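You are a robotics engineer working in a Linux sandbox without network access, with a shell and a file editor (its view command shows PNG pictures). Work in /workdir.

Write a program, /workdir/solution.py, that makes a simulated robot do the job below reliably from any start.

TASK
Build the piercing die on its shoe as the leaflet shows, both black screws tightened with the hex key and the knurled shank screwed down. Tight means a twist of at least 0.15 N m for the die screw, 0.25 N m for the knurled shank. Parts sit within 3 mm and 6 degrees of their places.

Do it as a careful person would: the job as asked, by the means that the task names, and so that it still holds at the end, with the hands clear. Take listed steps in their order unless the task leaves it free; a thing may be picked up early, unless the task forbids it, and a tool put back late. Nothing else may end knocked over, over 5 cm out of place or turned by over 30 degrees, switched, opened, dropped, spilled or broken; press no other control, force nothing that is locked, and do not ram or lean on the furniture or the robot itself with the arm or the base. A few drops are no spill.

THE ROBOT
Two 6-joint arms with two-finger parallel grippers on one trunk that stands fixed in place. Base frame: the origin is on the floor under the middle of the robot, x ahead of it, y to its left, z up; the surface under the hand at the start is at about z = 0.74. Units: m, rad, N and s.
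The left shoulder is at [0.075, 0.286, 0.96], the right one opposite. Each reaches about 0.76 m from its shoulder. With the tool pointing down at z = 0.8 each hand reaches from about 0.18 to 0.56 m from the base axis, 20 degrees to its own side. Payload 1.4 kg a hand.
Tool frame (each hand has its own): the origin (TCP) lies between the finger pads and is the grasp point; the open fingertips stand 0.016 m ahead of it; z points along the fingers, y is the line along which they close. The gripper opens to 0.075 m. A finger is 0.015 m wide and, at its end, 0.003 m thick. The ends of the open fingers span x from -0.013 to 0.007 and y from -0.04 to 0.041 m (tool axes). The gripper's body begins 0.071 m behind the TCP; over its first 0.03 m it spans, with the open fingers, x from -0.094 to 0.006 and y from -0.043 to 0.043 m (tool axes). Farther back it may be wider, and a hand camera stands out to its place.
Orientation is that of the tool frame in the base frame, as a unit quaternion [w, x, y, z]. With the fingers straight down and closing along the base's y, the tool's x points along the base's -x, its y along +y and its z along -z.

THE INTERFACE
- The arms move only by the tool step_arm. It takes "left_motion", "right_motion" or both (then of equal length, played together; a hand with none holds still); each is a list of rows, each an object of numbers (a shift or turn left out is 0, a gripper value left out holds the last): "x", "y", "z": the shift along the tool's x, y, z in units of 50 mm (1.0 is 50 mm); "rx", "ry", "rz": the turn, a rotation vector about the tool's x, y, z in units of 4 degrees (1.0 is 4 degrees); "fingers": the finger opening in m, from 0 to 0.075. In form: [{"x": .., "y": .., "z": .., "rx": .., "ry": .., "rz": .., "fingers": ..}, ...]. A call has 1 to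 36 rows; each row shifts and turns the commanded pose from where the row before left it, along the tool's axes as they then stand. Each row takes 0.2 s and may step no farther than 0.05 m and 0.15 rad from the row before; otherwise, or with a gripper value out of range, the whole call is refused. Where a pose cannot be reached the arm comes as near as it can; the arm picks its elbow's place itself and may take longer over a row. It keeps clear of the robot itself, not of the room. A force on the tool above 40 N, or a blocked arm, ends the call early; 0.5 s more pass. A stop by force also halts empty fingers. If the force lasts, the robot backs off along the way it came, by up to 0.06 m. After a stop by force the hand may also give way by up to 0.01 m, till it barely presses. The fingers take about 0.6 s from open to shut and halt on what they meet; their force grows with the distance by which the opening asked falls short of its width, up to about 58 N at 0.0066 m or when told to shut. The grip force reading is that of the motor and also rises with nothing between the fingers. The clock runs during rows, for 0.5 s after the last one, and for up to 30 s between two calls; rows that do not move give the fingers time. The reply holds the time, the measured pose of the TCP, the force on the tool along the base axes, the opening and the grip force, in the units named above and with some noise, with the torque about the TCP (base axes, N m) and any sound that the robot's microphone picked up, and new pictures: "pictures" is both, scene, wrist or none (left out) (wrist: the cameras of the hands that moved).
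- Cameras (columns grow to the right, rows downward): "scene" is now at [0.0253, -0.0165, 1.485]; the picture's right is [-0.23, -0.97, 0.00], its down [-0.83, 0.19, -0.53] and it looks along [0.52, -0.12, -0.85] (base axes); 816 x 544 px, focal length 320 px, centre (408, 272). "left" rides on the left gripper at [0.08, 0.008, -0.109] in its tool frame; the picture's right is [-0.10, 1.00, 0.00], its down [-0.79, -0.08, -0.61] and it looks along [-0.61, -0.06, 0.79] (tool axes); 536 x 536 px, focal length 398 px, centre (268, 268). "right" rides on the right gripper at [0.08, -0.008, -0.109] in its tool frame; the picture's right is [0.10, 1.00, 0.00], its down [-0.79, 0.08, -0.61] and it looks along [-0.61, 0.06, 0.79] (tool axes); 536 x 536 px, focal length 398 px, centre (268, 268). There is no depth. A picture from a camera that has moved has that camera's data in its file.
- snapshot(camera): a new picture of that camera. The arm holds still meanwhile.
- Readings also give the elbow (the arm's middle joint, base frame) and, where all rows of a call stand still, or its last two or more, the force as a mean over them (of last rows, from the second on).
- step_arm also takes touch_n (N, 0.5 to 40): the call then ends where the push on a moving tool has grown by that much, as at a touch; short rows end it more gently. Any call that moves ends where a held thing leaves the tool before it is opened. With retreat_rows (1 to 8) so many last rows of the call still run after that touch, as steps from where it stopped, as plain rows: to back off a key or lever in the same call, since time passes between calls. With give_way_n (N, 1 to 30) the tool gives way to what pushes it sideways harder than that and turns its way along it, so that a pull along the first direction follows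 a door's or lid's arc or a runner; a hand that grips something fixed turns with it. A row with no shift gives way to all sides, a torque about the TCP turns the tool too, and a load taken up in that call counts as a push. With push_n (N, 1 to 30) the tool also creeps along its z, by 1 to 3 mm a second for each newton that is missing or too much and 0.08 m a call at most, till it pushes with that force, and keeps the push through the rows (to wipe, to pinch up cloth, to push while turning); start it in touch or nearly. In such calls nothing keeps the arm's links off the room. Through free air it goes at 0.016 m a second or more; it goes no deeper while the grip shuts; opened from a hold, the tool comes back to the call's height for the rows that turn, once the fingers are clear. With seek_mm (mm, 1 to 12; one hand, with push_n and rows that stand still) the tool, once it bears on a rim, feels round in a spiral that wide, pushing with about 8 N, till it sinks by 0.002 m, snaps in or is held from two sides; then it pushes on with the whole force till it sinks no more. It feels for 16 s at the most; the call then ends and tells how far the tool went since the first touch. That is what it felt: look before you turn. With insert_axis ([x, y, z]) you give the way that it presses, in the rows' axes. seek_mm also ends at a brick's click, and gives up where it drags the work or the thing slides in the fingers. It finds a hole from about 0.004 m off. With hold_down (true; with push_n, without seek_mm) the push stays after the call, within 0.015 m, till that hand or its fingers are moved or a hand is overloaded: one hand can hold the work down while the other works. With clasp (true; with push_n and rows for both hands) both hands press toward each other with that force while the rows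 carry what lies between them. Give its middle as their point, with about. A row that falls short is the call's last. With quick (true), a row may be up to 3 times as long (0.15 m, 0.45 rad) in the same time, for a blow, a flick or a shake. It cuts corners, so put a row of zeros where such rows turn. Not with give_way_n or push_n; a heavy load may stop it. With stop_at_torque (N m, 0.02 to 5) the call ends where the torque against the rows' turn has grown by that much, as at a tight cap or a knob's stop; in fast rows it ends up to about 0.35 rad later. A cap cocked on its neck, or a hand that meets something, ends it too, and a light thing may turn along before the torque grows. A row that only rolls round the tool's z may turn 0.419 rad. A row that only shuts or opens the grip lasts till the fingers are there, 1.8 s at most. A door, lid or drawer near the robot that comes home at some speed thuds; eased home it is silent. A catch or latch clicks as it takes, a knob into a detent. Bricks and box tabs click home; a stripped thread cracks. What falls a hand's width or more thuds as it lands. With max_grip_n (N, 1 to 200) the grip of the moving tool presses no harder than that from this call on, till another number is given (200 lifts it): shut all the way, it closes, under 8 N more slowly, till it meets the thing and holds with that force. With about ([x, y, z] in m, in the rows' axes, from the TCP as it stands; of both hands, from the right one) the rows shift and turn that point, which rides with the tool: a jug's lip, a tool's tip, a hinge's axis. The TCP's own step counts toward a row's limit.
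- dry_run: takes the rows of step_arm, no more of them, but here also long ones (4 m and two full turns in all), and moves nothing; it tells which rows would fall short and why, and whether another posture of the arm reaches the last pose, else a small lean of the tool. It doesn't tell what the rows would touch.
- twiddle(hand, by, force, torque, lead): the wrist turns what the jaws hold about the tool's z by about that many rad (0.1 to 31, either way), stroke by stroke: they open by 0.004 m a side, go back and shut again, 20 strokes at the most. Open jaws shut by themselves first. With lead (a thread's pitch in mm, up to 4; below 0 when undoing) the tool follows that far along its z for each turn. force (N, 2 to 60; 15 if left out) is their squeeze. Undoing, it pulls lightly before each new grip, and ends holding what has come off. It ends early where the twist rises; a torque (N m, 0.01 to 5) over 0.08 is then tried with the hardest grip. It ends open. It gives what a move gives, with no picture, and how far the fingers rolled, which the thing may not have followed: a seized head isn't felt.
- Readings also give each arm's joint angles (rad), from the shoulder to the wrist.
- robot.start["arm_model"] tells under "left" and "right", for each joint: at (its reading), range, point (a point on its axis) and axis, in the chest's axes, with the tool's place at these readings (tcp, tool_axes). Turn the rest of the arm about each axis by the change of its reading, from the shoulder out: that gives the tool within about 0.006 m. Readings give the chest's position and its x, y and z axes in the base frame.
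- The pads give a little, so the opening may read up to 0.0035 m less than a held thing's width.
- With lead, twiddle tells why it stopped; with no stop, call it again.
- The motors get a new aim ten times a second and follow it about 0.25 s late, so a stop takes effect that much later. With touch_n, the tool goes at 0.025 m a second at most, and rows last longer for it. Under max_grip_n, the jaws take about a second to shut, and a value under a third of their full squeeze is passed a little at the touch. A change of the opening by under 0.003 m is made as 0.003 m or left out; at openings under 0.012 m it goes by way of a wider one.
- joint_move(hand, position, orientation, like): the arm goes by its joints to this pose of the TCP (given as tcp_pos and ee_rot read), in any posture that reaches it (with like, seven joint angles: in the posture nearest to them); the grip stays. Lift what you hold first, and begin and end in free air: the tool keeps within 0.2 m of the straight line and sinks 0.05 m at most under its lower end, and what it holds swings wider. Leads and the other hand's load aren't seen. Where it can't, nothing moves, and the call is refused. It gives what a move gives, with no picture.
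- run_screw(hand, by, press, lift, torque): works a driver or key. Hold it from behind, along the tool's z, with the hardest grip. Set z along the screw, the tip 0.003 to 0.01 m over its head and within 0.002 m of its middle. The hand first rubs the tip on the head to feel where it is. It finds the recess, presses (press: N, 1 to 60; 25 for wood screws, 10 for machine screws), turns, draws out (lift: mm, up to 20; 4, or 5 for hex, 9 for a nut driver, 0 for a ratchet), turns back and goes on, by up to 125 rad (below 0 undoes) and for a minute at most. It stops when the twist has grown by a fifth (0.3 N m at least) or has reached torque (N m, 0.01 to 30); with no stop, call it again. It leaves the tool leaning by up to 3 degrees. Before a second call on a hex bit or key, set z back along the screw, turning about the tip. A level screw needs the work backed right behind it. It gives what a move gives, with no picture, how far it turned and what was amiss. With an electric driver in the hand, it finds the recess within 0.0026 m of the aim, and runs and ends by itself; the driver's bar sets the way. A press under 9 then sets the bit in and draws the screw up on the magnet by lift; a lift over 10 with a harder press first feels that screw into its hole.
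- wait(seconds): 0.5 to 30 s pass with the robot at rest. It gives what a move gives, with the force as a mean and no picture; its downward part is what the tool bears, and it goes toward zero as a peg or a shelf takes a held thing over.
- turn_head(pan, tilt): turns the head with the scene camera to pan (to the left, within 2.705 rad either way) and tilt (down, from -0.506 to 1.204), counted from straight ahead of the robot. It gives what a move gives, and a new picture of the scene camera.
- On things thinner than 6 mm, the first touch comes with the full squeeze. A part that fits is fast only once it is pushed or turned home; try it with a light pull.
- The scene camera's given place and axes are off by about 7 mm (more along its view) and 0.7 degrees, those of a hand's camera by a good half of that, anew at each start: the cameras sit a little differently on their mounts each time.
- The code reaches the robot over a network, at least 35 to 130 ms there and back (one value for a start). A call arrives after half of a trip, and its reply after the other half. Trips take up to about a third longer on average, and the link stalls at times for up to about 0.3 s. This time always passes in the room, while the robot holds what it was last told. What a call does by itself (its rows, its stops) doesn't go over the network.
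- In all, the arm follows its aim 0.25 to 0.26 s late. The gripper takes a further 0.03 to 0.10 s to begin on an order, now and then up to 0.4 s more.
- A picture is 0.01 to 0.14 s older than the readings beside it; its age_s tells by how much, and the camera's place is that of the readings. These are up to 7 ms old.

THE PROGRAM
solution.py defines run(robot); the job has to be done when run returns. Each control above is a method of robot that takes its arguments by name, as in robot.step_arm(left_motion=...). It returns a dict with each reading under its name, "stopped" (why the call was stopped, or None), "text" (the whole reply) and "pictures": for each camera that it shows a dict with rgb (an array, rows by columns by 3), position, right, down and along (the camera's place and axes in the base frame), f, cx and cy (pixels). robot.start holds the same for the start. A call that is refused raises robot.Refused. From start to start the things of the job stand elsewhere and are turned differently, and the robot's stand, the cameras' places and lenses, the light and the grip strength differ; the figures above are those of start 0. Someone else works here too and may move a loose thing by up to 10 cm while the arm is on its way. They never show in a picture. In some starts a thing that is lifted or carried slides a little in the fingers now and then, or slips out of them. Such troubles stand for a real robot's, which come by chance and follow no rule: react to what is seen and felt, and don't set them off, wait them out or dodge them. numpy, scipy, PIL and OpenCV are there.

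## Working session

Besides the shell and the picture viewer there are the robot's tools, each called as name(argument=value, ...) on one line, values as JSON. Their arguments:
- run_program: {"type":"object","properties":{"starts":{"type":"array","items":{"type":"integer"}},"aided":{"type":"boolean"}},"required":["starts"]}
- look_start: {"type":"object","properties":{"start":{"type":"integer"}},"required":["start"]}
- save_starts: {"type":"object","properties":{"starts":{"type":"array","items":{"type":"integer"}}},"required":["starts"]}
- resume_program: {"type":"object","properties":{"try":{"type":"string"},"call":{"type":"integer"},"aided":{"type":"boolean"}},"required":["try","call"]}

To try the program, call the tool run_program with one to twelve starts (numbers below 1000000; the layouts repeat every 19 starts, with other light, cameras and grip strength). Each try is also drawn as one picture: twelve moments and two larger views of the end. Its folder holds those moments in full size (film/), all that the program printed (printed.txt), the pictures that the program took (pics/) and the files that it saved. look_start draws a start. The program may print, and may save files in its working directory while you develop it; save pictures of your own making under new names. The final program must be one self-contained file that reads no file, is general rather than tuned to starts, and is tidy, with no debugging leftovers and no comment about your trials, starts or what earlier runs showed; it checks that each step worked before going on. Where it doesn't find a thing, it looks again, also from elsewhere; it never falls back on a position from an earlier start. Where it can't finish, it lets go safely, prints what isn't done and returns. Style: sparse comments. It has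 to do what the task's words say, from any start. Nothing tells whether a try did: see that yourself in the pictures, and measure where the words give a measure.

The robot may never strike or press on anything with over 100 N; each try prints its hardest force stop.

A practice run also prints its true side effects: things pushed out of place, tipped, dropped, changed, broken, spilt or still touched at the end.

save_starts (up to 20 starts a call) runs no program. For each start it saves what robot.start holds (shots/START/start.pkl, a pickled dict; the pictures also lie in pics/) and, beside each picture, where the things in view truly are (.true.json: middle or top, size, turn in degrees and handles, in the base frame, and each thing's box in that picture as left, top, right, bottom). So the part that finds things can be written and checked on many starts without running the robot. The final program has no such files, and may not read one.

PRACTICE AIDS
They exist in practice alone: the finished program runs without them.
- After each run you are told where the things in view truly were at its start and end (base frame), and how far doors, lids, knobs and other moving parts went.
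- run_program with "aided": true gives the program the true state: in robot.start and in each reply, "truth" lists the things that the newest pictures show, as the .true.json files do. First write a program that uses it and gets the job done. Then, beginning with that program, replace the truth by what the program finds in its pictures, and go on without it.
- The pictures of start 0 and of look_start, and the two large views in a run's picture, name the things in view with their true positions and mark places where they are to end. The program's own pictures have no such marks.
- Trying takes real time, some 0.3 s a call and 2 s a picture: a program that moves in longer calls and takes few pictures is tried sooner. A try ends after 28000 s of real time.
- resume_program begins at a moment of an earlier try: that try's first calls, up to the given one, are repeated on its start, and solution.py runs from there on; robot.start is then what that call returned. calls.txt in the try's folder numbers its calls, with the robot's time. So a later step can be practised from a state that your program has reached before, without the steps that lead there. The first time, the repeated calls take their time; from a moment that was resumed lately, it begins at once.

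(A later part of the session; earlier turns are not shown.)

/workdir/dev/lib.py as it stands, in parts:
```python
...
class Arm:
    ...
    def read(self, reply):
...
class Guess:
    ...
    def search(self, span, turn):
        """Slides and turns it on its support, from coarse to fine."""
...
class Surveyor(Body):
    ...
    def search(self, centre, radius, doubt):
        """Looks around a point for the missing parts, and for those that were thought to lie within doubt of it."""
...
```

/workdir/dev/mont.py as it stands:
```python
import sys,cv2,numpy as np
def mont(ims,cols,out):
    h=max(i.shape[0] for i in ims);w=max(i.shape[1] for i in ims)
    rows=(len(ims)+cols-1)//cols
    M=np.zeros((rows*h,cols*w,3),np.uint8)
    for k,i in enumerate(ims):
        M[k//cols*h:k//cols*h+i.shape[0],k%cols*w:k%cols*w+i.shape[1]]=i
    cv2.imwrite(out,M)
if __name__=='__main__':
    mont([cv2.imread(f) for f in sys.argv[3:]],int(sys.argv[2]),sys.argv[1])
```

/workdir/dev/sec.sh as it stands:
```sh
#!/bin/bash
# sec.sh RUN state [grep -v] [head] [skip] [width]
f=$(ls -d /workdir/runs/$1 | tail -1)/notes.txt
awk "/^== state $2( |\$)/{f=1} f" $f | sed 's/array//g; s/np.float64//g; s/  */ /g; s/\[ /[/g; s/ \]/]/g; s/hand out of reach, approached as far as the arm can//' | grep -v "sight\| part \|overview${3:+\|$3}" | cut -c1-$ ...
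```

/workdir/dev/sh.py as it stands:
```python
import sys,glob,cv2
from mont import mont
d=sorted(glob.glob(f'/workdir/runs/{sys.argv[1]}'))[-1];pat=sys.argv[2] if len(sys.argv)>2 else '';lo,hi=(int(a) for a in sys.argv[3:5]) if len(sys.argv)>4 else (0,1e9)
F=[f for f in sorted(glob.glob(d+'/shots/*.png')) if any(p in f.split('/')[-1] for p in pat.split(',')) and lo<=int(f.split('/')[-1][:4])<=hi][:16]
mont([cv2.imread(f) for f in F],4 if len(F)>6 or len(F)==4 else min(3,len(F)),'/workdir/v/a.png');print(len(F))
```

View /workdir/v/a.png

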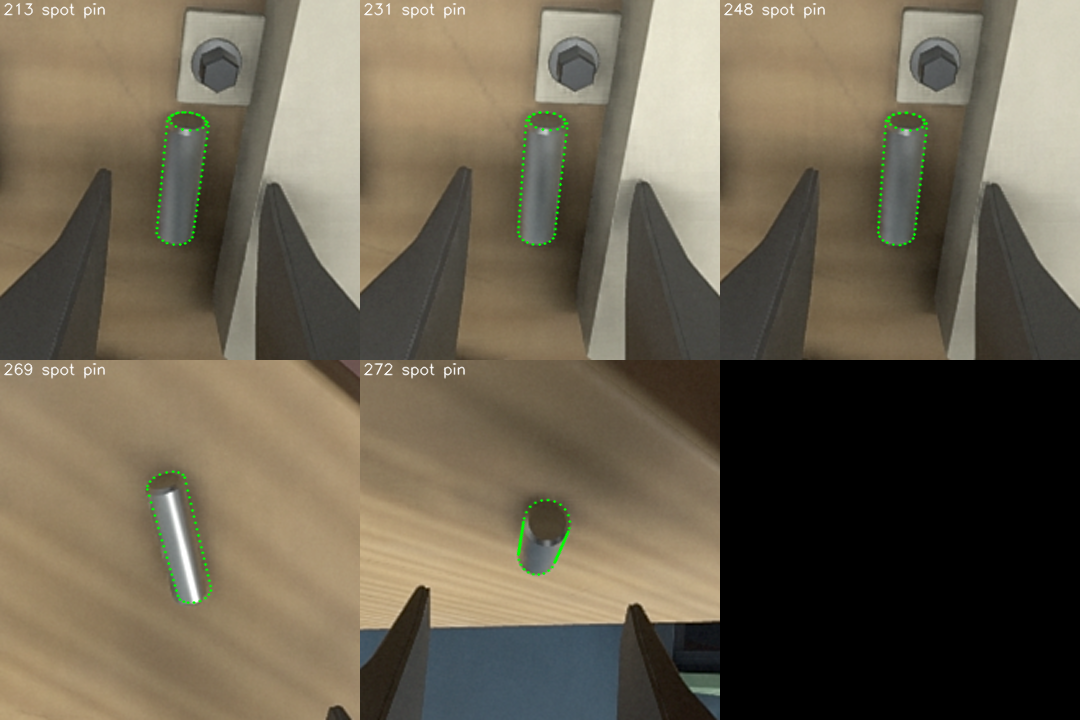

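View /workdir/v/b.png

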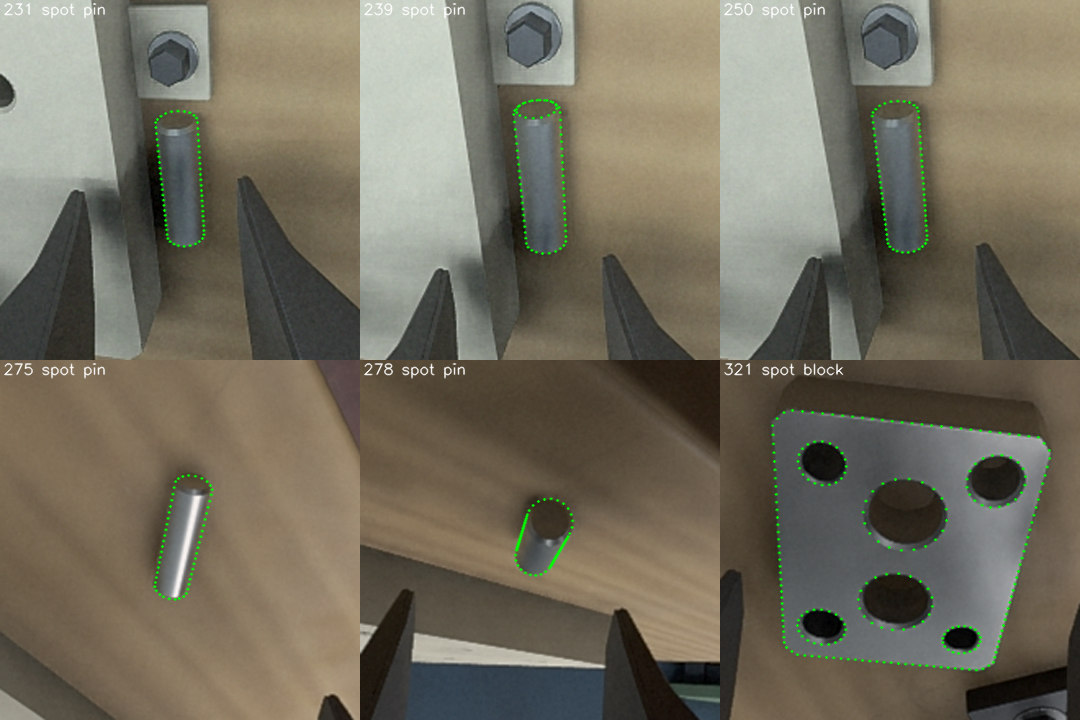

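```bash
cd /workdir && dev/sec.sh 050_start9 460 'wide\|host' 24; cd dev; python sh.py 050_start9 spot 460 540
```

```text
== state 460 tighten the screws
key plan 14.66 right tilt 48.0 17 [126, 126]
 spot key q 2.14 0.95 share 0.49 94 [5. -4.5 0.] [0.16 0.4 -0.4 0.68]
 miss [10.58 0.14 -0.23]
 miss [10.41 -0.33 -0.04]
 miss [10.24 -0.28 -0.23]
TROUBLE the right hand does not get to its place
key plan 14.53 right tilt 48.0 17 [126, 126]
 tight path -6.9 right [610.39 -438.66 106.92] [594.09 -400.84 168.31] 8.92
 spot key q 2.47 0.78 share 0.53 119 [-1.5 -6.5 0.] [-0.09 1.15 -0.23 -0.23]
 miss [14.72 -0.4 2.02]
 miss [15.18 0.11 0.11]
 miss [15.95 -0.22 0.9]
TROUBLE the right hand does not get to its place
key plan 14.66 right tilt 48.0 17 [126, 126]
 tight path -11.55 right [601.62 -436.19 104.6] [580.72 -412.8 170.89] 3.57
 spot key q 1.89 0.9 share 0.43 93 [-5. -1.5 0.] [-0.23 0.16 0.02 0.23]
 miss [1.34 -0.47 0.57]
 grip 17.2 18 [0.09 0.96 0.98 -0.07 0.14 0.28]
== state 521 
 vantages 100 [(1, 298, 93, 13), (1, 435, 156, 13)]
 track 3 0.75 314 [-2.49 -0.62 0.43] slip [-1.43 0.5 0.61 -0.5 1.06 0.37] arm [-1. -0.1 -0.25] [1.57 0.37 0.57]
 head [485.19 -34.85 53.51] 0.81 54 (([4.81, -2.15, -0.01]), -165.0, 0) 
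 miss [-0.93 0.74 -1.65]
6
```

View /workdir/v/a.png

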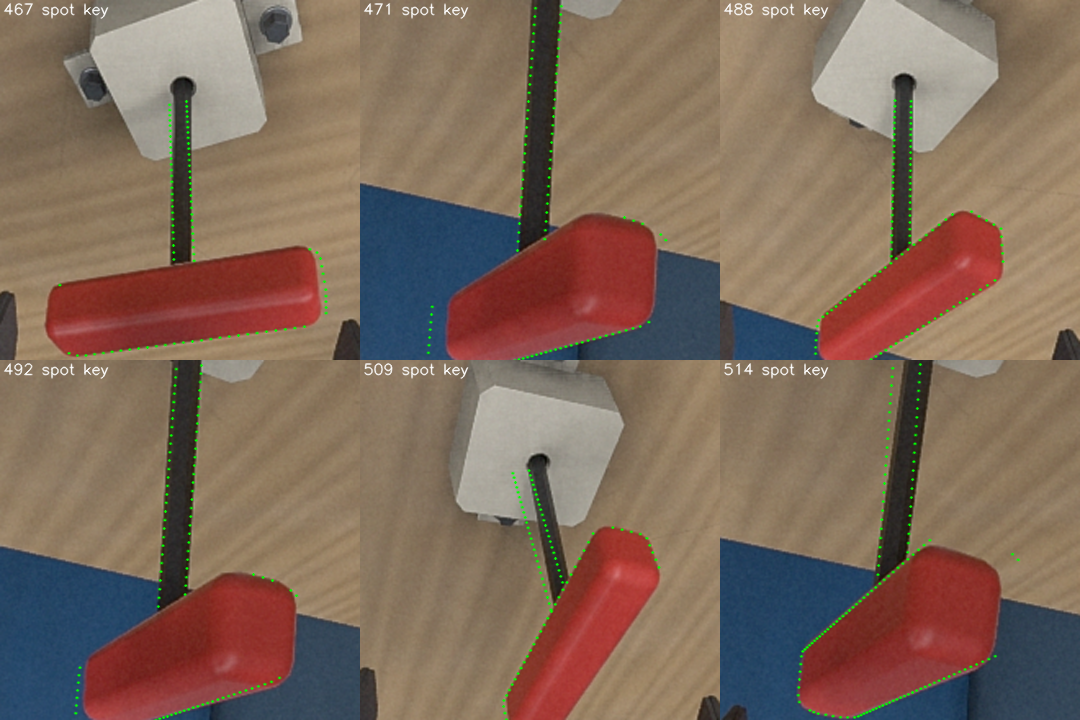

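```bash
cd /workdir && cat src/m2_view.py src/m4_edges.py
```

```text
# ---------------------------------------------------------------- pictures

def camera_frame(picture):
    u, _, v = np.linalg.svd(np.c_[picture['right'], picture['down'], picture['along']])
    return frame(u @ v, 1000 * np.array(picture['position']) - BENCH)


def sample(image, pixels):
    """Bilinear look-up at an array of (column, row)."""
    points = np.asarray(pixels, np.float32).reshape(-1, 2)
    count = len(points)
    grid = np.zeros((-(-count // 1024) * 1024 or 1024, 2), np.float32)
    grid[:count] = points
    values = cv2.remap(image, grid.reshape(-1, 1024, 2), None, cv2.INTER_LINEAR)
    return values.reshape(len(grid), *image.shape[2:])[:count].reshape(*np.shape(pixels)[:-1], *image.shape[2:])


class View:
    """A picture with its camera's pose; that of a hand camera follows the arm's calibration."""
    play, carries, screens = np.zeros((3, 3)), None, ()

    def __init__(self, picture, arm=None):
        self.rgb = np.ascontiguousarray(picture['rgb'])
        self.f = picture['f']
        self.centre = np.array([picture['cx'], picture['cy']]) - 0.5
        self.arm = arm
        self.pose = camera_frame(picture)
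        if arm:
            self.q, self.slack, self.width = arm.q, arm.slack, arm.width
        self.update()

    def update(self):
        self.free = np.zeros(self.rgb.shape[:2], np.uint8)
        self.free[2:-2, 2:-2] = 1
        if self.arm:
            self.tool = self.arm.true_chain(self.q, self.slack)[6]
            self.pose = self.tool @ self.arm.eye
            for side in (-1, 1):
                slices = [[(x, side * (self.width / 2 + y), z) for x, y in ((7, 0), (7, thick), (low, 0))]
                          for z, low, thick in FINGER]
                for a, b in zip(slices, slices[1:]):
                    self.hide(apply(self.tool, a + b), 4)
            self.hide(apply(self.tool, list(product((7,), (-150, 150), (-54, -105)))), 4)

    def hide(self, points, border=2):
        local = apply(inverse(self.pose), points)
        if (local[:, 2] > 5).all():
            hull = cv2.convexHull(np.round(self.pixels(local)).astype(np.int32))
            cv2.fillConvexPoly(self.free, hull, 0)
            cv2.polylines(self.free, [hull], True, 0, 2 * border)

    def pixels(self, local):
        return local[..., :2] / np.maximum(local[..., 2:], 1) * self.f + self.centre

    def project(self, points):
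        return self.pixels(apply(inverse(self.pose), points))

    def on_plane(self, pixels, z):
        rays = (np.asarray(pixels) - self.centre) / self.f @ self.pose[:3, :2].T + self.pose[:3, 2]
        return self.pose[:3, 3] + rays * (z - self.pose[2, 3]) / np.minimum(rays[..., 2:], -1e-3)

    def shows(self, pixels):
        return sample(self.free, pixels) > 0

    @property
    def image(self):
        return cv2.GaussianBlur(self.rgb.astype(np.float32), (0, 0), 0.7)


# ---------------------------------------------------------------- edge fitting

def edge_points(view, thing, pose, others):
    """Points and tangents, in the thing's frame, of the edges that the view should show."""
    to_camera = inverse(view.pose) @ pose
    eye = inverse(to_camera)[:3, 3]
    shape = thing.shape
    step = max(4 * norm(eye) / view.f, shape.radius / 22)
    lines = []
    if shape.round or thing.kind == 'key':
        for solid in shape.solids:
            hull = cv2.convexHull(view.pixels(apply(to_camera, solid.vertices)).astype(np.float32), returnPoints=False)
            lines.append(polygon(solid.vertices[hull[:, 0]], step))
    if thing.kind != 'key':
        top = shape.solids[-1 if shape.round else 0]
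        steepness = (eye[2] - top.pose[2, 3] - top.half[2]) / norm(eye)
        if steepness > (0.2 if shape.round else 0.14):
            lines.append(polygon(top.section(top.half[2], top.chamfer), step))
            lines += [ring(*hole, 20) for hole in shape.holes if steepness > 0.2]
    if not lines:
        return np.zeros((0, 3)), np.zeros((0, 3))
    points, tangents = (np.vstack(column) for column in zip(*lines))
    if thing.kind == 'spring':  # its coil ends lie under its full height
        points[:, 2] = points[:, 2].clip(3, shape.height - 3)
    world = apply(pose, points)
    seen = view.shows(view.project(world))
    seen &= ~Obstacles([Thing(thing.kind, pose), *others, *view.screens]).hidden(world, view.pose[:3, 3])
    return points[seen], tangents[seen]


def find_edges(image, pixels, normals, reach):
    """Offset along each normal to the strongest edge nearby, and its strength."""
    s = np.arange(-reach - 1, reach + 1.01, 0.5)
    profile = sample(image, pixels[:, None] + s[:, None] * normals[:, None])
    slope, s = norm(profile[:, 2:] - profile[:, :-2], axis=2), s[1:-1]
    k = np.argmax((slope * np.exp(-0.5 * (s / reach) ** 2))[:, 1:-1], 1) + 1
    a, b, c = (slope[np.arange(len(k)), k + j] for j in (-1, 0, 1))
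    return s[k] + 0.5 * np.clip(0.5 * (a - c) / np.minimum(a - 2 * b + c, -1e-6), -1, 1), b


class Group:
    """Things that keep their places to each other, in the frame of a point near them."""

    def __init__(self, members, point):
        self.members, self.pose = members, shift(*point)

    def edges(self, view, pose, others):
        lines = []
        for thing in self.members:
            local = inverse(self.pose) @ thing.pose
            points, tangents = edge_points(view, thing, pose @ local, [t for t in others if t is not thing])
            lines.append((apply(local, points), tangents @ local[:3, :3].T))
        return (np.vstack(column) for column in zip(*lines))


def motions(views, thing, pose, freedom):
    """How a thing moves in each view, and last in the world: by its freedom, and by each camera's play."""
    count = freedom.shape[1]
    ways = np.zeros((len(views) + 1, 6, count + 3 * len(views)))
    ways[..., :count] = freedom
    for i, view in enumerate(views):
        columns, play = slice(count + 3 * i, count + 3 * i + 3), pose[:3, :3].T @ view.play
        ways[i, :3, columns] -= play
        if view.carries is thing:
            ways[:, :3, columns] += play
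    return ways


class Fit:
    """A thing's pose fitted to edges in some views.

    The pose moves along the columns of freedom (twists in the thing's frame, each as long as its
    expected error). Gives the share of edge points that were matched, and the information gained.
    """

    def __init__(self, views, thing, pose, freedom, others=(), reaches=(6, 4, 2, 2), start=0.0):
        ways = motions(views, thing, pose, freedom)
        moved = np.zeros(ways.shape[2]) + start
        self.poses, self.share = [pose @ twist(x) for x in ways @ moved], 0.0
        images = [view.image for view in views]
        for reach in reaches:
            terms = [self.match(*seen, thing, others, reach) for seen in zip(views, images, self.poses)]
            J, offsets, strength = (np.concatenate(column) for column in zip(*terms))
            self.count = len(offsets)
            if self.count < 12:
                self.share = 0.0
                break
            A, step = np.vstack([term[0] @ way for term, way in zip(terms, ways)]), np.zeros_like(moved)
            for scale in (reach / 1.5, reach / 3, reach / 5, reach / 5):
                weights = np.clip(strength / 6 - 0.4, 0, 1) / (scale ** 2 + (offsets - A @ step) ** 2) / 4
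                covariance = np.linalg.inv(A.T * weights @ A + np.eye(len(step)))
                step = covariance @ (A.T * weights @ offsets - moved)
            moved += step
            self.poses = [T @ twist(x) for T, x in zip(self.poses, ways @ step)]
            self.share = np.mean((abs(offsets - A @ step) < 0.8) & (strength > 4))
            self.information, self.covariance = J.T * weights @ J, ways[-1] @ covariance @ ways[-1].T
        self.pose = self.poses[-1]
        self.moved = moved[:freedom.shape[1]]  #dbg

    @staticmethod
    def match(view, image, pose, thing, others, reach):
        if isinstance(thing, Group):
            points, tangents = thing.edges(view, pose, others)
        else:
            points, tangents = edge_points(view, thing, pose, others)
        T = inverse(view.pose) @ pose
        local = apply(T, points)
        pixels = view.pixels(local)
        normals = unit(view.pixels(apply(T, points + 0.1 * tangents)) - pixels)[:, ::-1] * (-1, 1)
        offsets, strength = find_edges(image, pixels, normals, reach)
        depth = np.maximum(local[:, 2:], 1)
        pull = np.c_[normals, -(normals * local[:, :2] / depth).sum(1)] * view.f / depth @ T[:3, :3]
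        return np.c_[pull, np.cross(points, pull)], offsets, strength


def wide_fit(views, thing, pose, freedom, others, random):
    """The better of the fits from a pose and from the most promising one farther off."""
    ways, outlines = motions(views, thing, pose, freedom), []
    for view in views:
        points, tangents = (a[::2] for a in edge_points(view, thing, pose, others))
        along = unit(view.project(apply(pose, points + 0.1 * tangents)) - view.project(apply(pose, points)))
        outlines.append((points, 1.5 * along[:, ::-1] * (-1, 1), cv2.GaussianBlur(view.image, (0, 0), 1)))
    best = np.zeros(ways.shape[2])
    for block in (slice(freedom.shape[1]), slice(freedom.shape[1], None)) * 2:
        draws = np.tile(best, (1200, 1))
        draws[1:, block] = random.normal(size=draws[1:, block].shape) * random.uniform(0.3, 3, (1199, 1))
        score = -1.5 * (draws ** 2).sum(1)
        for view, way, (points, across, image) in zip(views, ways, outlines):
            moves = (draws @ way.T)[:, None]
            pixels = view.project(apply(pose, points + moves[..., :3] + np.cross(moves[..., 3:], points)))
            score += np.minimum(norm(sample(image, pixels + across) - sample(image, pixels - across), axis=2), 30).sum(1)
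        best = draws[score.argmax()]
    near, far = (Fit(views, thing, pose, freedom, others, (6, 3, 2, 2), start) for start in (0, best))
    note('    wide', near.share, near.count, far.share, far.count)  #dbg
    return far if far.share * far.count ** 0.5 > 1.03 * near.share * near.count ** 0.5 else near


def freedom(pose, *motions):
    """Twists in a thing's frame for motions in the world: (direction, size) or (axis, size, point)."""
    columns = [np.r_[np.multiply(m[0], m[1]), 0, 0, 0] if len(m) == 2
               else m[1] * np.r_[np.cross(m[2], m[0]), m[0]] for m in motions]
    return adjoint(inverse(pose)) @ np.array(columns).T


def sliding(thing, pose, mm, angle, lift=0.01):
    middle = apply(pose, UP * thing.shape.height / 2)
    return freedom(pose, ((1, 0, 0), mm), ((0, 1, 0), mm), (UP, lift), (UP, angle, middle))


def loose(mm, angle):
    return np.diag([mm] * 3 + [angle] * 3)


def register(view, thing, others, span):
    """Fits the pose of a big thing that may lie span pixels from where it is expected."""
    if span < 8:
        return Fit([view], thing, thing.pose, loose(3, 0.015), others, (span, 3, 2, 2))
    image = view.image
    slope = np.sqrt((cv2.Sobel(image, -1, 1, 0) ** 2 + cv2.Sobel(image, -1, 0, 1) ** 2).sum(2))
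    slope = cv2.GaussianBlur(np.minimum(slope, 100), (0, 0), 2) * view.free
    offsets = np.mgrid[-span:span + 1:2, -span:span + 1:2].reshape(2, -1).T
    fits = []
    for turn in (0, -0.05, 0.05) if span > 25 else (0,):
        pose = thing.pose @ rot_z(turn)
        points = edge_points(view, thing, pose, others)[0]
        if len(points):
            best = offsets[sample(slope, view.project(apply(pose, points)) + offsets[:, None]).mean(1).argmax()]
            pose = shift(*view.pose[:3, :2] @ best * apply(inverse(view.pose), pose[:3, 3])[2] / view.f) @ pose
        fits.append(Fit([view], thing, pose, loose(15, 0.05), others, (8, 6, 4, 3, 2, 2)))
    return max(fits, key=lambda fit: fit.share)
```

```bash
cd /workdir && cat src/m4d_parts.py
```

```text
# ---------------------------------------------------------------- recognising parts

# Tones relative to the wood, as mixtures of (weight, mean, spread). Each colour has two looks: where it
# mirrors the room and where it mirrors the bench.
BACKGROUND = [(0.8, (0, 0, 0), (0.08, 0.05, 0.025)), (0.2, (-0.2, 0, 0), (0.2, 0.08, 0.04))]
LOOKS = {
    'steel': ([(1, (0.1, -0.55, -0.05), (0.4, 0.25, 0.07))], [(1, (-0.2, 0.0, 0), (0.17, 0.1, 0.04))]),
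    'polished': ([(1, (0.1, -0.55, -0.05), (0.4, 0.25, 0.07))],
                 [(0.4, (-0.2, 0, 0), (0.17, 0.1, 0.04)), (0.6, (0.05, -0.35, 0), (0.17, 0.13, 0.04))]),
    'black': ([(1, (-0.9, -0.6, -0.05), (0.45, 0.2, 0.08))], [(1, (-1.3, -0.3, 0), (0.4, 0.25, 0.08))]),
    'brass': ([(1, (-0.3, 0.7, 0.3), (0.45, 0.35, 0.14))], [(1, (-0.7, 1.1, 0.35), (0.3, 0.4, 0.15))]),
    'bronze': ([(1, (-0.3, 0.6, 0.02), (0.45, 0.35, 0.11))], [(1, (-0.8, 1.2, 0.08), (0.3, 0.45, 0.18))]),
    'blue': ([(1, (-0.4, -1.7, 0), (0.6, 0.4, 0.15))], [(1, (-0.9, -1.6, 0), (0.6, 0.4, 0.15))]),
    'grey': ([(1, (-0.1, -0.65, -0.03), (0.35, 0.13, 0.05))], [(1, (-0.7, -0.2, 0), (0.3, 0.2, 0.05))]),
    'bright': ([(1, (0.4, -0.6, -0.03), (0.3, 0.13, 0.05))], [(1, (-0.3, -0.1, 0), (0.25, 0.15, 0.05))]),
    'hole': ([(1, (-1, 0, 0), (0.7, 0.5, 0.15))],) * 2,
    'cream': ([(1, (0.4, -0.4, 0), (0.2, 0.1, 0.05))], [(1, (0, -0.3, 0), (0.25, 0.15, 0.05))]),
    'red': ([(1, (-0.5, 0.9, -0.7), (0.35, 0.4, 0.2))],) * 2,
}
TONE_LOW, TONE_STEP, TONE_BINS = np.array([-2.8, -3.0, -1.3]), np.array([0.08, 0.05, 0.03]), (52, 110, 75)


def tone_index(tones):
    bins = np.clip((tones - TONE_LOW) / TONE_STEP + 0.5, 0, np.subtract(TONE_BINS, 1)).astype(np.int32)
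    return (bins[..., 0] * TONE_BINS[1] + bins[..., 1]) * TONE_BINS[2] + bins[..., 2]


def likelihood_table(mixture, floor):
    table = np.full(TONE_BINS, floor)
    for weight, mean, spread in mixture:
        a, b, c = (np.exp(-0.5 * ((low + step * np.arange(n) - m) / s) ** 2) / s / 2.507
                   for low, step, n, m, s in zip(TONE_LOW, TONE_STEP, TONE_BINS, mean, spread))
        table += weight * a[:, None, None] * b[:, None] * c
    return np.log(table).ravel().astype(np.float32)


EMPTY = likelihood_table(BACKGROUND, 0.03)
TABLES = np.array([likelihood_table(look, 0.02) for colour in COLOURS for look in LOOKS[colour]])
USUAL = np.array([np.exp(t) @ np.clip(t - EMPTY, -4, 4) / np.exp(t).sum() for t in TABLES]).clip(0.1)


class Evidence:
    """For each pixel of a view: how much likelier it shows a part's colour than the bare top behind it."""

    def __init__(self, view, bench, things):
        self.view = view
        tones = log_tones(view.image)
        labels = np.zeros(view.free.shape, np.uint8)
        x, y = np.meshgrid(*(np.arange(n, dtype=np.float32) for n in labels.shape[::-1]))
        ground = view.on_plane(np.dstack([x, y]), 0)[..., :2]
        reach = np.hypot(ground[..., 0] - 60, abs(ground[..., 1]) - 300)
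        sides = bench[[1, 3]] - bench[0]
        margins = (0.5 - abs((ground - bench[0]) @ np.linalg.inv(sides) - 0.5)) * norm(sides, axis=1)
        labels[(margins.min(-1) > 20) & (reach < 790)] = 1
        self.tops = {1: None}
        for number, thing in enumerate(sorted(things, key=lambda t: t.top or t.pose[2, 3] + t.shape.height), 2):
            for solid in thing.shape.solids:
                self.paint(labels, apply(thing.pose, solid.vertices), 0, 14 if thing.kind == 'trunk' else 3)
            if thing.top:
                slab = thing.shape.solids[0]
                self.paint(labels, apply(thing.pose, slab.section(slab.half[2], 4)), number, 0)
                for x, y, z, radius in thing.shape.holes:
                    self.paint(labels, apply(thing.pose, ring(x, y, z, radius + 1)[0]), 0, 2)
                self.tops[number] = thing
        labels *= view.free
        small, few = tones[2::4, 2::4], labels[2::4, 2::4]
        if (few == 1).sum() > 1500 or view.arm.wood is None:
            tone = wood_tone(small[few == 1])
            view.arm.wood = view.arm.wood if tone is None else tone
        wood = self.local_tone(small, few == 1, view.arm.wood if view.arm.wood is not None else (4.8, 0.6, 0.05))
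        behind = wood.copy()
        for number in np.unique(few[few > 1]):
            there = labels == number
            behind[there] = self.local_tone(small, few == number, np.median(small[few == number], 0))[there]
        self.index = tone_index(tones - wood)
        self.empty = EMPTY[tone_index(tones - behind)].astype(np.float16)
        self.labels, self.valid = labels, labels > 0

    def local_tone(self, small, chosen, usual):
        change = small - usual
        weight = (chosen & (abs(change) < (0.6, 0.25, 0.1)).all(-1)).astype(np.float32)
        mean = cv2.GaussianBlur(change * weight[..., None], (0, 0), 7) / (cv2.GaussianBlur(weight, (0, 0), 7)[..., None] + 0.02)
        return cv2.resize((mean + usual).astype(np.float32), self.view.free.shape[::-1])

    def paint(self, image, points, value, border):
        local = apply(inverse(self.view.pose), points)
        ahead, behind = local[local[:, 2] >= 20], local[local[:, 2] < 20]
        if len(ahead):
            cut = [a + (b - a) * (a[2] - 20) / (a[2] - b[2]) for a in ahead for b in behind]
            hull = cv2.convexHull(np.round(self.view.pixels(np.vstack([ahead, *cut]))).astype(np.int32))
            cv2.fillConvexPoly(image, hull, value)
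            if border:
                cv2.polylines(image, [hull], True, value, 2 * border)

    def odds(self, looks, rows, columns):
        return np.clip(TABLES[looks, self.index[rows, columns]] - self.empty[rows, columns], -4, 4) * self.valid[rows, columns]

    def over(self, support, look):
        """An image of the log odds where a support is behind, and of that mask."""
        mask = self.valid & np.isin(self.labels, [n for n, top in self.tops.items() if top is support])
        return np.dstack([self.odds(look, slice(None), slice(None)) * mask, mask]).astype(np.float32)

    def at(self, points, looks):
        """Log odds at points of the world, and whether they tell anything."""
        columns, rows = np.moveaxis(np.clip(self.view.project(points) + 0.5, 0, len(self.valid) - 1).astype(int), -1, 0)
        return self.odds(looks, rows, columns), self.valid[rows, columns]


def visible_surface(eye, thing, obstacles):
    """Points of a thing that face the eye, with their projected areas and looks."""
    points = apply(thing.pose, thing.shape.points)
    normals, to_eye = thing.shape.normals @ thing.pose[:3, :3].T, unit(eye - points)
    area = (normals * to_eye).sum(1)
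    mirrored = 2 * area * normals[:, 2] / (normals ** 2).sum(1) - to_eye[:, 2]
    seen = area > 0
    seen[seen] = ~obstacles.hidden(points[seen], eye)
    return points[seen], area[seen], 2 * thing.shape.colours[seen] + (mirrored[seen] < -0.1)


class Guess:
    """A thing at a pose, weighed against the evidence of some views."""

    def __init__(self, kind, pose, evidence, others, most=5):
        self.thing, self.others = Thing(kind, pose), others
        middle = self.thing.middle
        probes = apply(pose, self.thing.shape.points[::9])
        ranked = [(e.at(probes, 0)[1].mean() ** 2 / norm(e.view.pose[:3, 3] - middle), e) for e in evidence]
        self.evidence = [e for worth, e in sorted(ranked, key=lambda r: -r[0])[:most] if worth > 0]
        self.weigh()

    def weigh(self, moves=np.eye(4)[None], most=400):
        """Makes the best of some moves in the world."""
        obstacles = Obstacles([self.thing, *self.others])
        total, usual, cover = np.zeros((3, len(moves)))
        for e in self.evidence:
            points, area, looks = visible_surface(e.view.pose[:3, 3], self.thing, obstacles)
            stride = len(points) // most + 1
            points, area, looks = points[::stride], area[::stride] * stride, looks[::stride]
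            odds, valid = e.at(points @ moves[:, :3, :3].transpose(0, 2, 1) + moves[:, None, :3, 3], looks)
            total += odds @ area
            usual += valid @ (area * USUAL[looks])
            cover += valid @ (area * USUAL[looks]) / max(area @ USUAL[looks], 1)
        best = total.argmax()
        self.thing.pose = moves[best] @ self.thing.pose
        self.cover = cover[best]
        self.score, self.quality = total[best] / (cover[best] + 0.3), total[best] / (usual[best] + 30)
        return self

    def search(self, span, turn):
        """Slides and turns it on its support, from coarse to fine."""
        shape = self.thing.shape
        upright = shape.round and abs(self.thing.pose[2, 2]) > 0.99
        step, swivel = max(span / 4, 0.5), min(turn / 2, rad(20 if shape.round else 12))
        while step > 0.4:
            offsets = np.arange(-span, span + 0.01, step)
            yaws = [0] if upright or not turn else np.arange(-turn, turn + 1e-6, swivel)
            middle = self.thing.middle
            turns = np.array([about(middle, yaw) for yaw in yaws])
            moves = np.repeat(turns, len(offsets) ** 2, 0)
            moves[:, :2, 3] += np.tile(list(product(offsets, offsets)), (len(turns), 1))
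            self.weigh(moves, max(40, 15000 // len(moves)))
            span, step, turn, swivel = step, step / 2, turn and swivel, swivel / 2
        return self.weigh()

    def or_reversed(self):
        """The better of this guess and, for a lying part, the one with the ends swapped."""
        thing = self.thing
        if abs(thing.pose[2, 2]) > 0.9 or thing.kind in REVERSIBLE:
            return self
        pose = about(thing.middle, np.pi) @ thing.pose
        rival = Guess(thing.kind, pose, self.evidence, self.others, 8).search(thing.shape.height / 4, rad(20))
        return max(self, rival, key=lambda guess: guess.score)


def peaks(evidence, support, look, z, box, blur):
    """Places at height z inside a box (x0, y0, x1, y1) where the views agree on a look."""
    size = (int((box[2] - box[0]) / 2), int((box[3] - box[1]) / 2))
    total = np.zeros((*size[::-1], 2), np.float32)
    for e in evidence:
        T, view = inverse(e.view.pose) @ shift(box[0], box[1], z), e.view
        camera = np.array([[view.f, 0, view.centre[0]], [0, view.f, view.centre[1]], [0, 0, 1]])
        total += cv2.warpPerspective(e.over(support, look), camera @ T[:3, [0, 1, 3]] * (2, 2, 1), size,
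                                     flags=cv2.INTER_LINEAR | cv2.WARP_INVERSE_MAP)
    mean = cv2.GaussianBlur(total[..., 0] / (total[..., 1] + 1.2), (0, 0), blur / 2)
    reach = int(blur) * 2 + 5
    rows, columns = np.nonzero((mean == cv2.dilate(mean, np.ones((reach, reach)))) & (mean > 0.2))
    order = np.argsort(-mean[rows, columns])[:3 if support else 7]
    return np.c_[columns[order], rows[order]] * 2 + box[:2]


def guesses(kind, evidence, things, box, supports):
    """Likely poses of a kind of part: on a support (None is the bench), or in a hole of the rack."""
    shape, found = SHAPES[kind], []
    obstacles = Obstacles(things)
    for tilt, support in product(RESTS[kind], supports):
        thing = Thing(kind, shift(z=support.top if support else 0) @ resting(kind, tilt))
        points, area, looks = visible_surface(1000 * UP, thing, Obstacles([thing]))
        look = np.bincount(looks, area * USUAL[looks]).argmax()
        anchor = np.average(points[looks == look], 0, area[looks == look])
        blur = np.sqrt(area[looks == look].sum()) / 3.5
        for x, y in peaks(evidence, support, look, anchor[2], box, blur):
            span = 5 + blur / 2 + norm(anchor[:2])
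            guess = Guess(kind, shift(x, y) @ thing.pose, evidence, things, 4)
            guess = guess.search(span, np.pi if shape.round else np.pi / 2).or_reversed()
            borne = not support or Obstacles([support]).distance(np.r_[guess.thing.middle[:2], support.top][None])[0] < 3
            if borne and obstacles.distance(apply(guess.thing.pose, shape.skin)).min() > -4:
                found.append(guess)
    foot = shape.solids[0]
    for rack in (t for t in things if t.kind == ('stand' if kind == 'key' else 'rack') and foot.round):
        for x, y, z, radius in rack.shape.holes:
            pose = rack.pose @ shift(x, y, max(6, z - 2 * foot.half[2]))
            if foot.half[0] < radius and (pose[:2, 3] > box[:2]).all() and (pose[:2, 3] < box[2:]).all():
                guess = Guess(kind, pose, evidence, things, 4)
                if guess.quality > 0:
                    found.append(guess.search(max(radius - foot.half[0], 2), np.pi / 2))
    return [g for g in found if g.quality > 0.15]


def recognise(wanted, evidence, things, box, supports=(None,)):
    """The best explanation of the evidence by the wanted numbers of parts. Uses the evidence up."""
    left, found = dict(wanted), []
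    for group in (('key', 'plate', 'block', 'shank', 'spring', 'bush', 'button'), ('pillar', 'punch', 'screw', 'pin')):
        known = things + [g.thing for g in found]
        candidates = [Guess(kind, g.thing.pose, evidence, known, 8) for kind in group if left.get(kind)
                      for g in guesses(kind, evidence, known, box, supports)]
        while candidates := [g for g in candidates if left[g.thing.kind] and g.quality > 0.3 and g.cover > 0.6]:
            best = max(candidates, key=lambda g: g.score * g.quality * min(g.cover, 3))
            note('  part', best.thing.kind, best.thing.middle, round(np.degrees(np.arccos(best.thing.pose[2, 2]))), best.quality, round(best.score), best.cover)  #dbg
            found.append(best)
            left[best.thing.kind] -= 1
            floor = apply(best.thing.pose, best.thing.shape.vertices)[:, 2].min()
            for e, solid in product(evidence, best.thing.shape.solids):
                corners = apply(best.thing.pose, solid.vertices)
                shadow = np.c_[corners[:, :2], np.full(len(corners), floor)]
                e.paint(e.valid.view(np.uint8), np.vstack([corners, shadow]), 0, 3)
            taken = Obstacles([best.thing])
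            candidates = [g.weigh() if norm(g.thing.middle - best.thing.middle) < 150 else g for g in candidates
                          if taken.distance(apply(g.thing.pose, g.thing.shape.skin)).min() > -1.5 and g is not best]
    return found
```

```bash
cd /workdir && dev/sec.sh 050_start11 574 'wide\|host\|settle\|miss\|lag' 70 1 150; cd dev; python sh.py 050_start11 track 574 760
```

```text
== state 574 
 vantages 100 [(1, 417, 141, 14), (1, 323, 75, 16)]
 track 3 0.75 318 [0.09 1.34 -0.45] slip [-0.61 -0.02 1.66 0.22 0.87 0.06] arm [-0.09 1.15 -0.07] [0.5 0.36 0.43]
 head [436.56 -295.39 53.79] 0.83 52 (([3.44, 8.39, -0.29]), 119.0, 0) 
 in [0.35 0.5 -2.51] [1.7 -1.9 4.1]
 wound 125.67 Tz 0.03 [] F [-1.5 -3.6 0.2] off [-0.46 0.04 -0.66]
 track 3 0.82 287 [-0.45 -0.24 -1.08] slip [-0.72 0.29 1.97 0. 0.57 -0.04] arm [-0.53 -0.17 -0.64] [0.5 0.36 0.44]
 head [436.53 -295.35 53.69] 0.77 52 (([3.47, 8.35, -0.19]), 41.0, 0) 
 in [0.19 0.76 -2.24] [0.2 -1.3 1.]
 wound 125.64 Tz 0.05 [] F [-1.2 -2.2 -0.1] off [0.92 0.76 0.2]
 track 3 0.85 287 [-0.02 -0.92 -0.39] slip [-0.47 0.02 1.13 -0.05 0.57 0.03] arm [-0.5 -1.33 -0.8] [0.49 0.36 0.43]
 head [436.51 -295.34 53.5] 0.77 52 (([3.49, 8.34, 0.]), -11.0, 0) 
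 in [0.5 0.57 -3.] [-0.9 1.4 1.7]
 wound 125.69 Tz 0.05 [] F [-3.5 -3. 1.5] off [1.05 0.33 -0.55]
 track 3 0.82 293 [-0.08 0.08 -0.17] slip [-1.03 0.03 1.15 -0.18 0.24 -0.1] arm [-0.74 -2.35 -1.2] [0.51 0.36 0.45]
 head [436.54 -295.28 53.39] 0.76 51 (([3.46, 8.28, 0.11]), -63.0, 0) 
 in [1.46 0.85 -2.1] [1.1 -1.7 3.]
 wound 125.95 Tz 0.04 [] F [0.2 -0.2 0.8] off [2.69 -1.02 2.21]
 track 3 0.84 293 [-0.19 -1.7 -0.39] slip [-0.25 0.04 1. -0.02 0.5 0.02] arm [-0.86 -4.19 -1.23] [0.51 0.36 0.44]
 head [436.53 -295.23 53.33] 0.76 51 (([3.47, 8.23, 0.17]), -69.0, 0) 
 in [-0.19 0.2 -2.95] [-0.3 0.2 1.6]
 wound 125.95 Tz 0.03 [] F [-3.1 -3. 0.8] off [2.13 -0.45 2.04]
 track 3 0.81 297 [-0.23 -0.06 -0.33] slip [-0.59 0.03 0.67 -0.02 -0.16 0.02] arm [-1.26 -5.4 -1.72] [0.51 0.36 0.44]
 head [436.5 -295.17 53.09] 0.82 51 (([3.5 , 8.17, 0.41]), -110.0, 0) 
 in [0.35 0.03 -3.14] [0.9 -0.4 1.1]
 wound 125.97 Tz 0.05 [] F [-1.8 -2.3 1.] off [2.28 -1.86 3.45]
 track 3 0.85 279 [0. -0.88 -0.25] slip [-0.07 0.03 0.44 0.09 0.11 0.07] arm [-1.26 -6.51 -1.77] [0.51 0.36 0.45]
 head [436.51 -295.16 53.36] 0.73 51 (([3.49, 8.16, 0.14]), -124.0, 0) 
 in [0.59 0.67 -3.66] [-1.9 -0.8 2.7]
 wound 125.51 Tz 0.05 [] F [-2.6 -3.4 0.] off [-2.34 0.78 -1.1]
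 track 3 0.84 282 [-0.29 0.3 -0.5] slip [-0.13 0.06 0.67 0.01 0.33 -0.03] arm [-1.56 -6.28 -1.99] [0.52 0.36 0.46]
 head [436.52 -295.08 53.29] 0.78 51 (([3.48, 8.08, 0.21]), -139.0, 0) 
 in [-0.04 0.95 -3.44] [0. -1. 1.4]
 wound 125.51 Tz 0.03 [] F [-1.9 -2.8 -1.1] off [-1.6 1.35 -0.28]
 track 3 0.81 303 [0.04 -1.33 -0.42] slip [0.05 -0. 0.48 -0.16 0.4 -0.11] arm [-1.47 -7.31 -2.07] [0.51 0.36 0.44]
 head [436.51 -295.08 52.95] 0.8 50 (([3.49, 8.08, -0.45]), -171.0, 0) 
 in [0.91 0.59 -2.05] [-0.5 -0.3 1.]
 wound 125.48 Tz 0.03 [] F [-2. -2. -0.2] off [-1.47 1.18 -0.8]
 track 3 0.81 302 [-0.45 -0.43 -0.32] slip [0.51 0.01 0.09 -0.14 0.28 -0.11] arm [-1.78 -7.07 -1.87] [0.53 0.36 0.46]
 head [436.53 -295.07 52.96] 0.82 49 (([3.47, 8.07, -0.46]), -172.0, 0) 
 in [0.24 0.58 -3.08] [-0.4 -0.8 3.7]
 wound 125.63 Tz 0.01 [] F [-1.9 -3.6 -0.6] off [-1.6 1.99 -0.65]
 track 3 0.82 283 [0.31 -0.26 0.22] slip [0.61 -0.04 0.02 -0.09 0.57 -0.04] arm [-1.19 -6.06 -1.06] [0.53 0.36 0.44]
 head [436.57 -295. 53.11] 0.8 49 (([3.43, 8. , -0.61]), 163.0, 0) 
 in [0.17 0.29 -1.99] [0.1 -1. 1.1]
 wound 125.43 Tz 0.03 [] F [-0.9 -2.4 -2.] off [-0.92 1.76 -1.45]
 track 3 0.85 313 [-0.22 -0.67 -1.11] slip [0.72 -0. -0.56 -0.02 -0.37 -0.02] arm [-1.39 -6.54 -1.86] [0.5 0.36 0.42]
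 head [436.55 -294.93 53.01] 0.76 51 (([3.45, 7.93, -0.51]), 133.0, 0) 
 in [0.48 -0.08 -3.36] [-0.1 -1.5 3.2]
 wound 126.15 Tz 0.03 [] F [-1.2 -3.2 1.] off [2.81 -1.48 3.52]
 track 3 0.83 284 [-0.17 -0.3 -0.6] slip [0.63 -0.03 -0.05 -0.1 0.16 -0.04] arm [-1.4 -6.2 -1.94] [0.51 0.36 0.42]
 head [436.53 -294.95 53.] 0.75 51 (([3.47, 7.95, -0.5]), 116.0, 0) 
 in [0.17 0.48 -3.21] [0.6 -0.3 1.2]
 wound 125.5 Tz 0.05 [] F [-3.3 -3.1 -0.3] off [-1.72 1.37 -1.51]
 track 3 0.83 301 [-0.14 0.09 -0.03] slip [0.05 -0.03 0.02 -0.11 -0.09 -0.03] arm [-1.55 -6.27 -1.92] [0.52 0.36 0.44]
 head [436.52 -294.93 52.95] 0.73 51 (([3.48, 7.93, -0.45]), 112.0, 0) 
 in [0.24 0.01 -3.15] [-0.2 0.1 1.]
 wound 125.58 Tz 0.05 [] F [-2.6 -2.9 -0.7] off [-0.63 1.95 -0.94]
 track 3 0.81 296 [0.42 -0.1 -0.23] slip [0.13 -0.02 0.37 -0.06 0.26 -0.02] arm [-1.07 -6.18 -1.83] [0.52 0.36 0.45]
 head [436.58 -294.83 52.83] 0.69 51 (([3.42, 7.83, -0.33]), 70.0, 0) 
 in [0.43 0.19 -2.44] [-2. 1.4 0.8]
 wound 125.64 Tz 0.02 [] F [-3.1 -3.1 -0.5] off [-1.22 1.81 -0.66]
 track 3 0.86 300 [-0.79 -0.19 -0.63] slip [-0.9 0.01 -0.82 0.03 -0.14 0.04] arm [-1.82 -6.38 -3.66] [0.52 0.36 0.44]
 head [436.61 -294.77 52.87] 0.73 51 (([3.39, 7.77, -0.37]), 64.0, 0) 
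 in [0.82 -0.37 -2.32] [-3.5 1.2 0.4]
 wound 125.29 Tz 0.05 [] F [-2.6 -3.3 0.] off [-0.1 2.33 -1.08]
 track 3 0.84 279 [0.07 -1.51 -0.53] slip [0.27 0.03 0.11 0.02 -0.04 -0.02] arm [-1.78 -7.93 -3.9] [0.52 0.36 0.45]
 head [436.59 -294.79 52.73] 0.71 51 (([3.41, 7.79, -0.23]), 62.0, 0) 
 in [0.35 0.59 -3.45] [0.2 -0.1 1.9]
 wound 125.41 Tz 0.06 [] F [-2.4 -3.6 -0.4] off [-0.96 0.96 -1.5]
16
```

View /workdir/v/a.png

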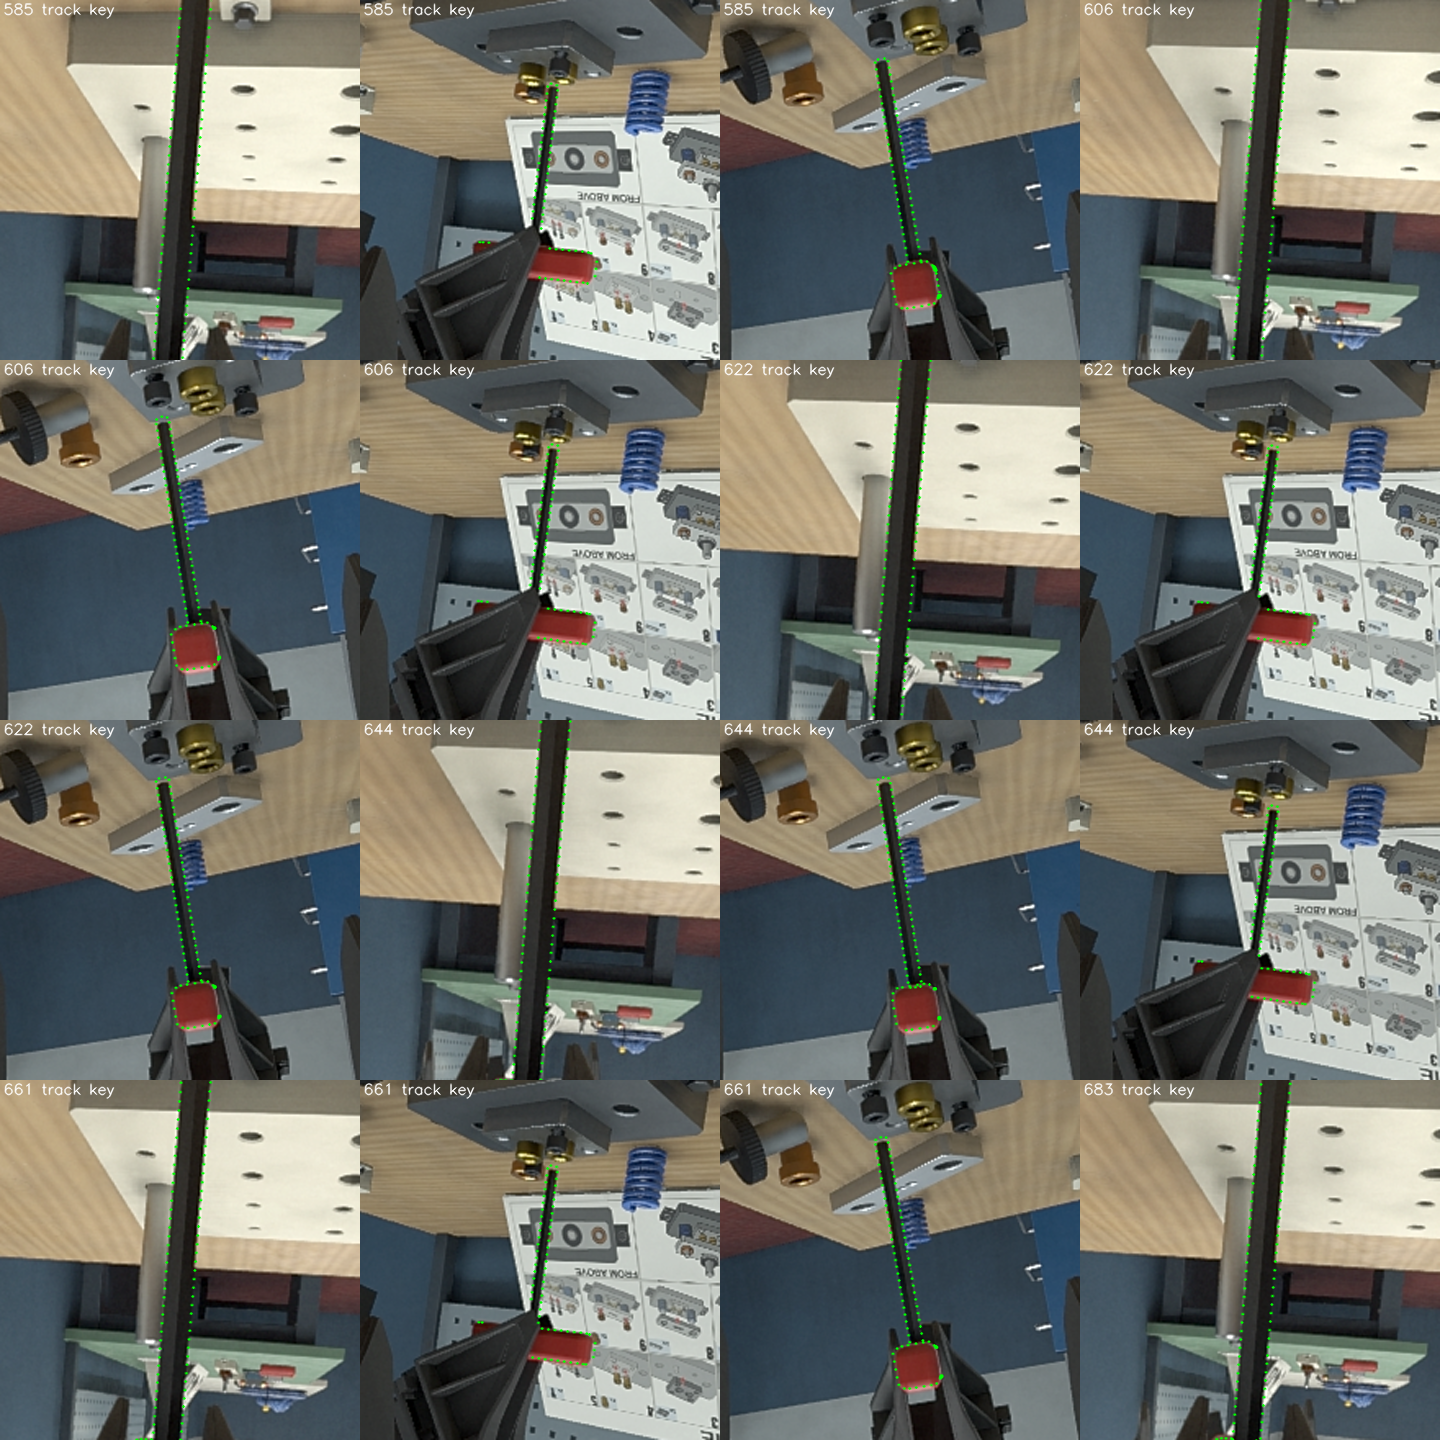

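```bash
cd /workdir && cat > dev/k9.py <<'E'
import re,glob,sys,numpy as np
np.set_printoptions(precision=1,suppress=True,linewidth=200)
for d in sorted(glob.glob('/workdir/runs/'+sys.argv[1])):
    L=open(d+'/notes.txt').read().split('\n');rows=[];last=None
    def flush():
        global rows
        if len(rows)>2:
            S=np.array([r[0] for r in rows]);A=np.array([r[1] for r in rows]);Y=np.array([r[2] for r in rows])
            print(d[-11:],tilt,'n',len(rows),'slip',S.sum(0)[[0,2,4]],'first',S[0,[0,2,4]],'astray',A[0],A[-1],'turns',(-np.diff(Y)%360).astype(int)[:9])
        rows=[]
    for l in L:
        if l.startswith('key plan'): tilt=l.split()[3:6:2]
        if l.startswith('== state'): flush()
        if ' track ' in l:
            v=re.findall(r'\[([^\]]*)\]',l);last=(np.array(v[1].split(),float),np.array(v[2].split(),float))
        if l.startswith('  head'):
            m=re.search(r'\]\), ([-\d.]+),',l);rows.append((*last,float(m.group(1)) if m else 0))
    flush()
E
python dev/k9.py '0[45][079]_*'
```

```text
Traceback (most recent call last):
  File "/workdir/dev/k9.py", line 15, in <module>
    v=re.findall(r'\[([^\]]*)\]',l);last=(np.array(v[1].split(),float),np.array(v[2].split(),float))
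                                                                                ~^^^
IndexError: list index out of range
```

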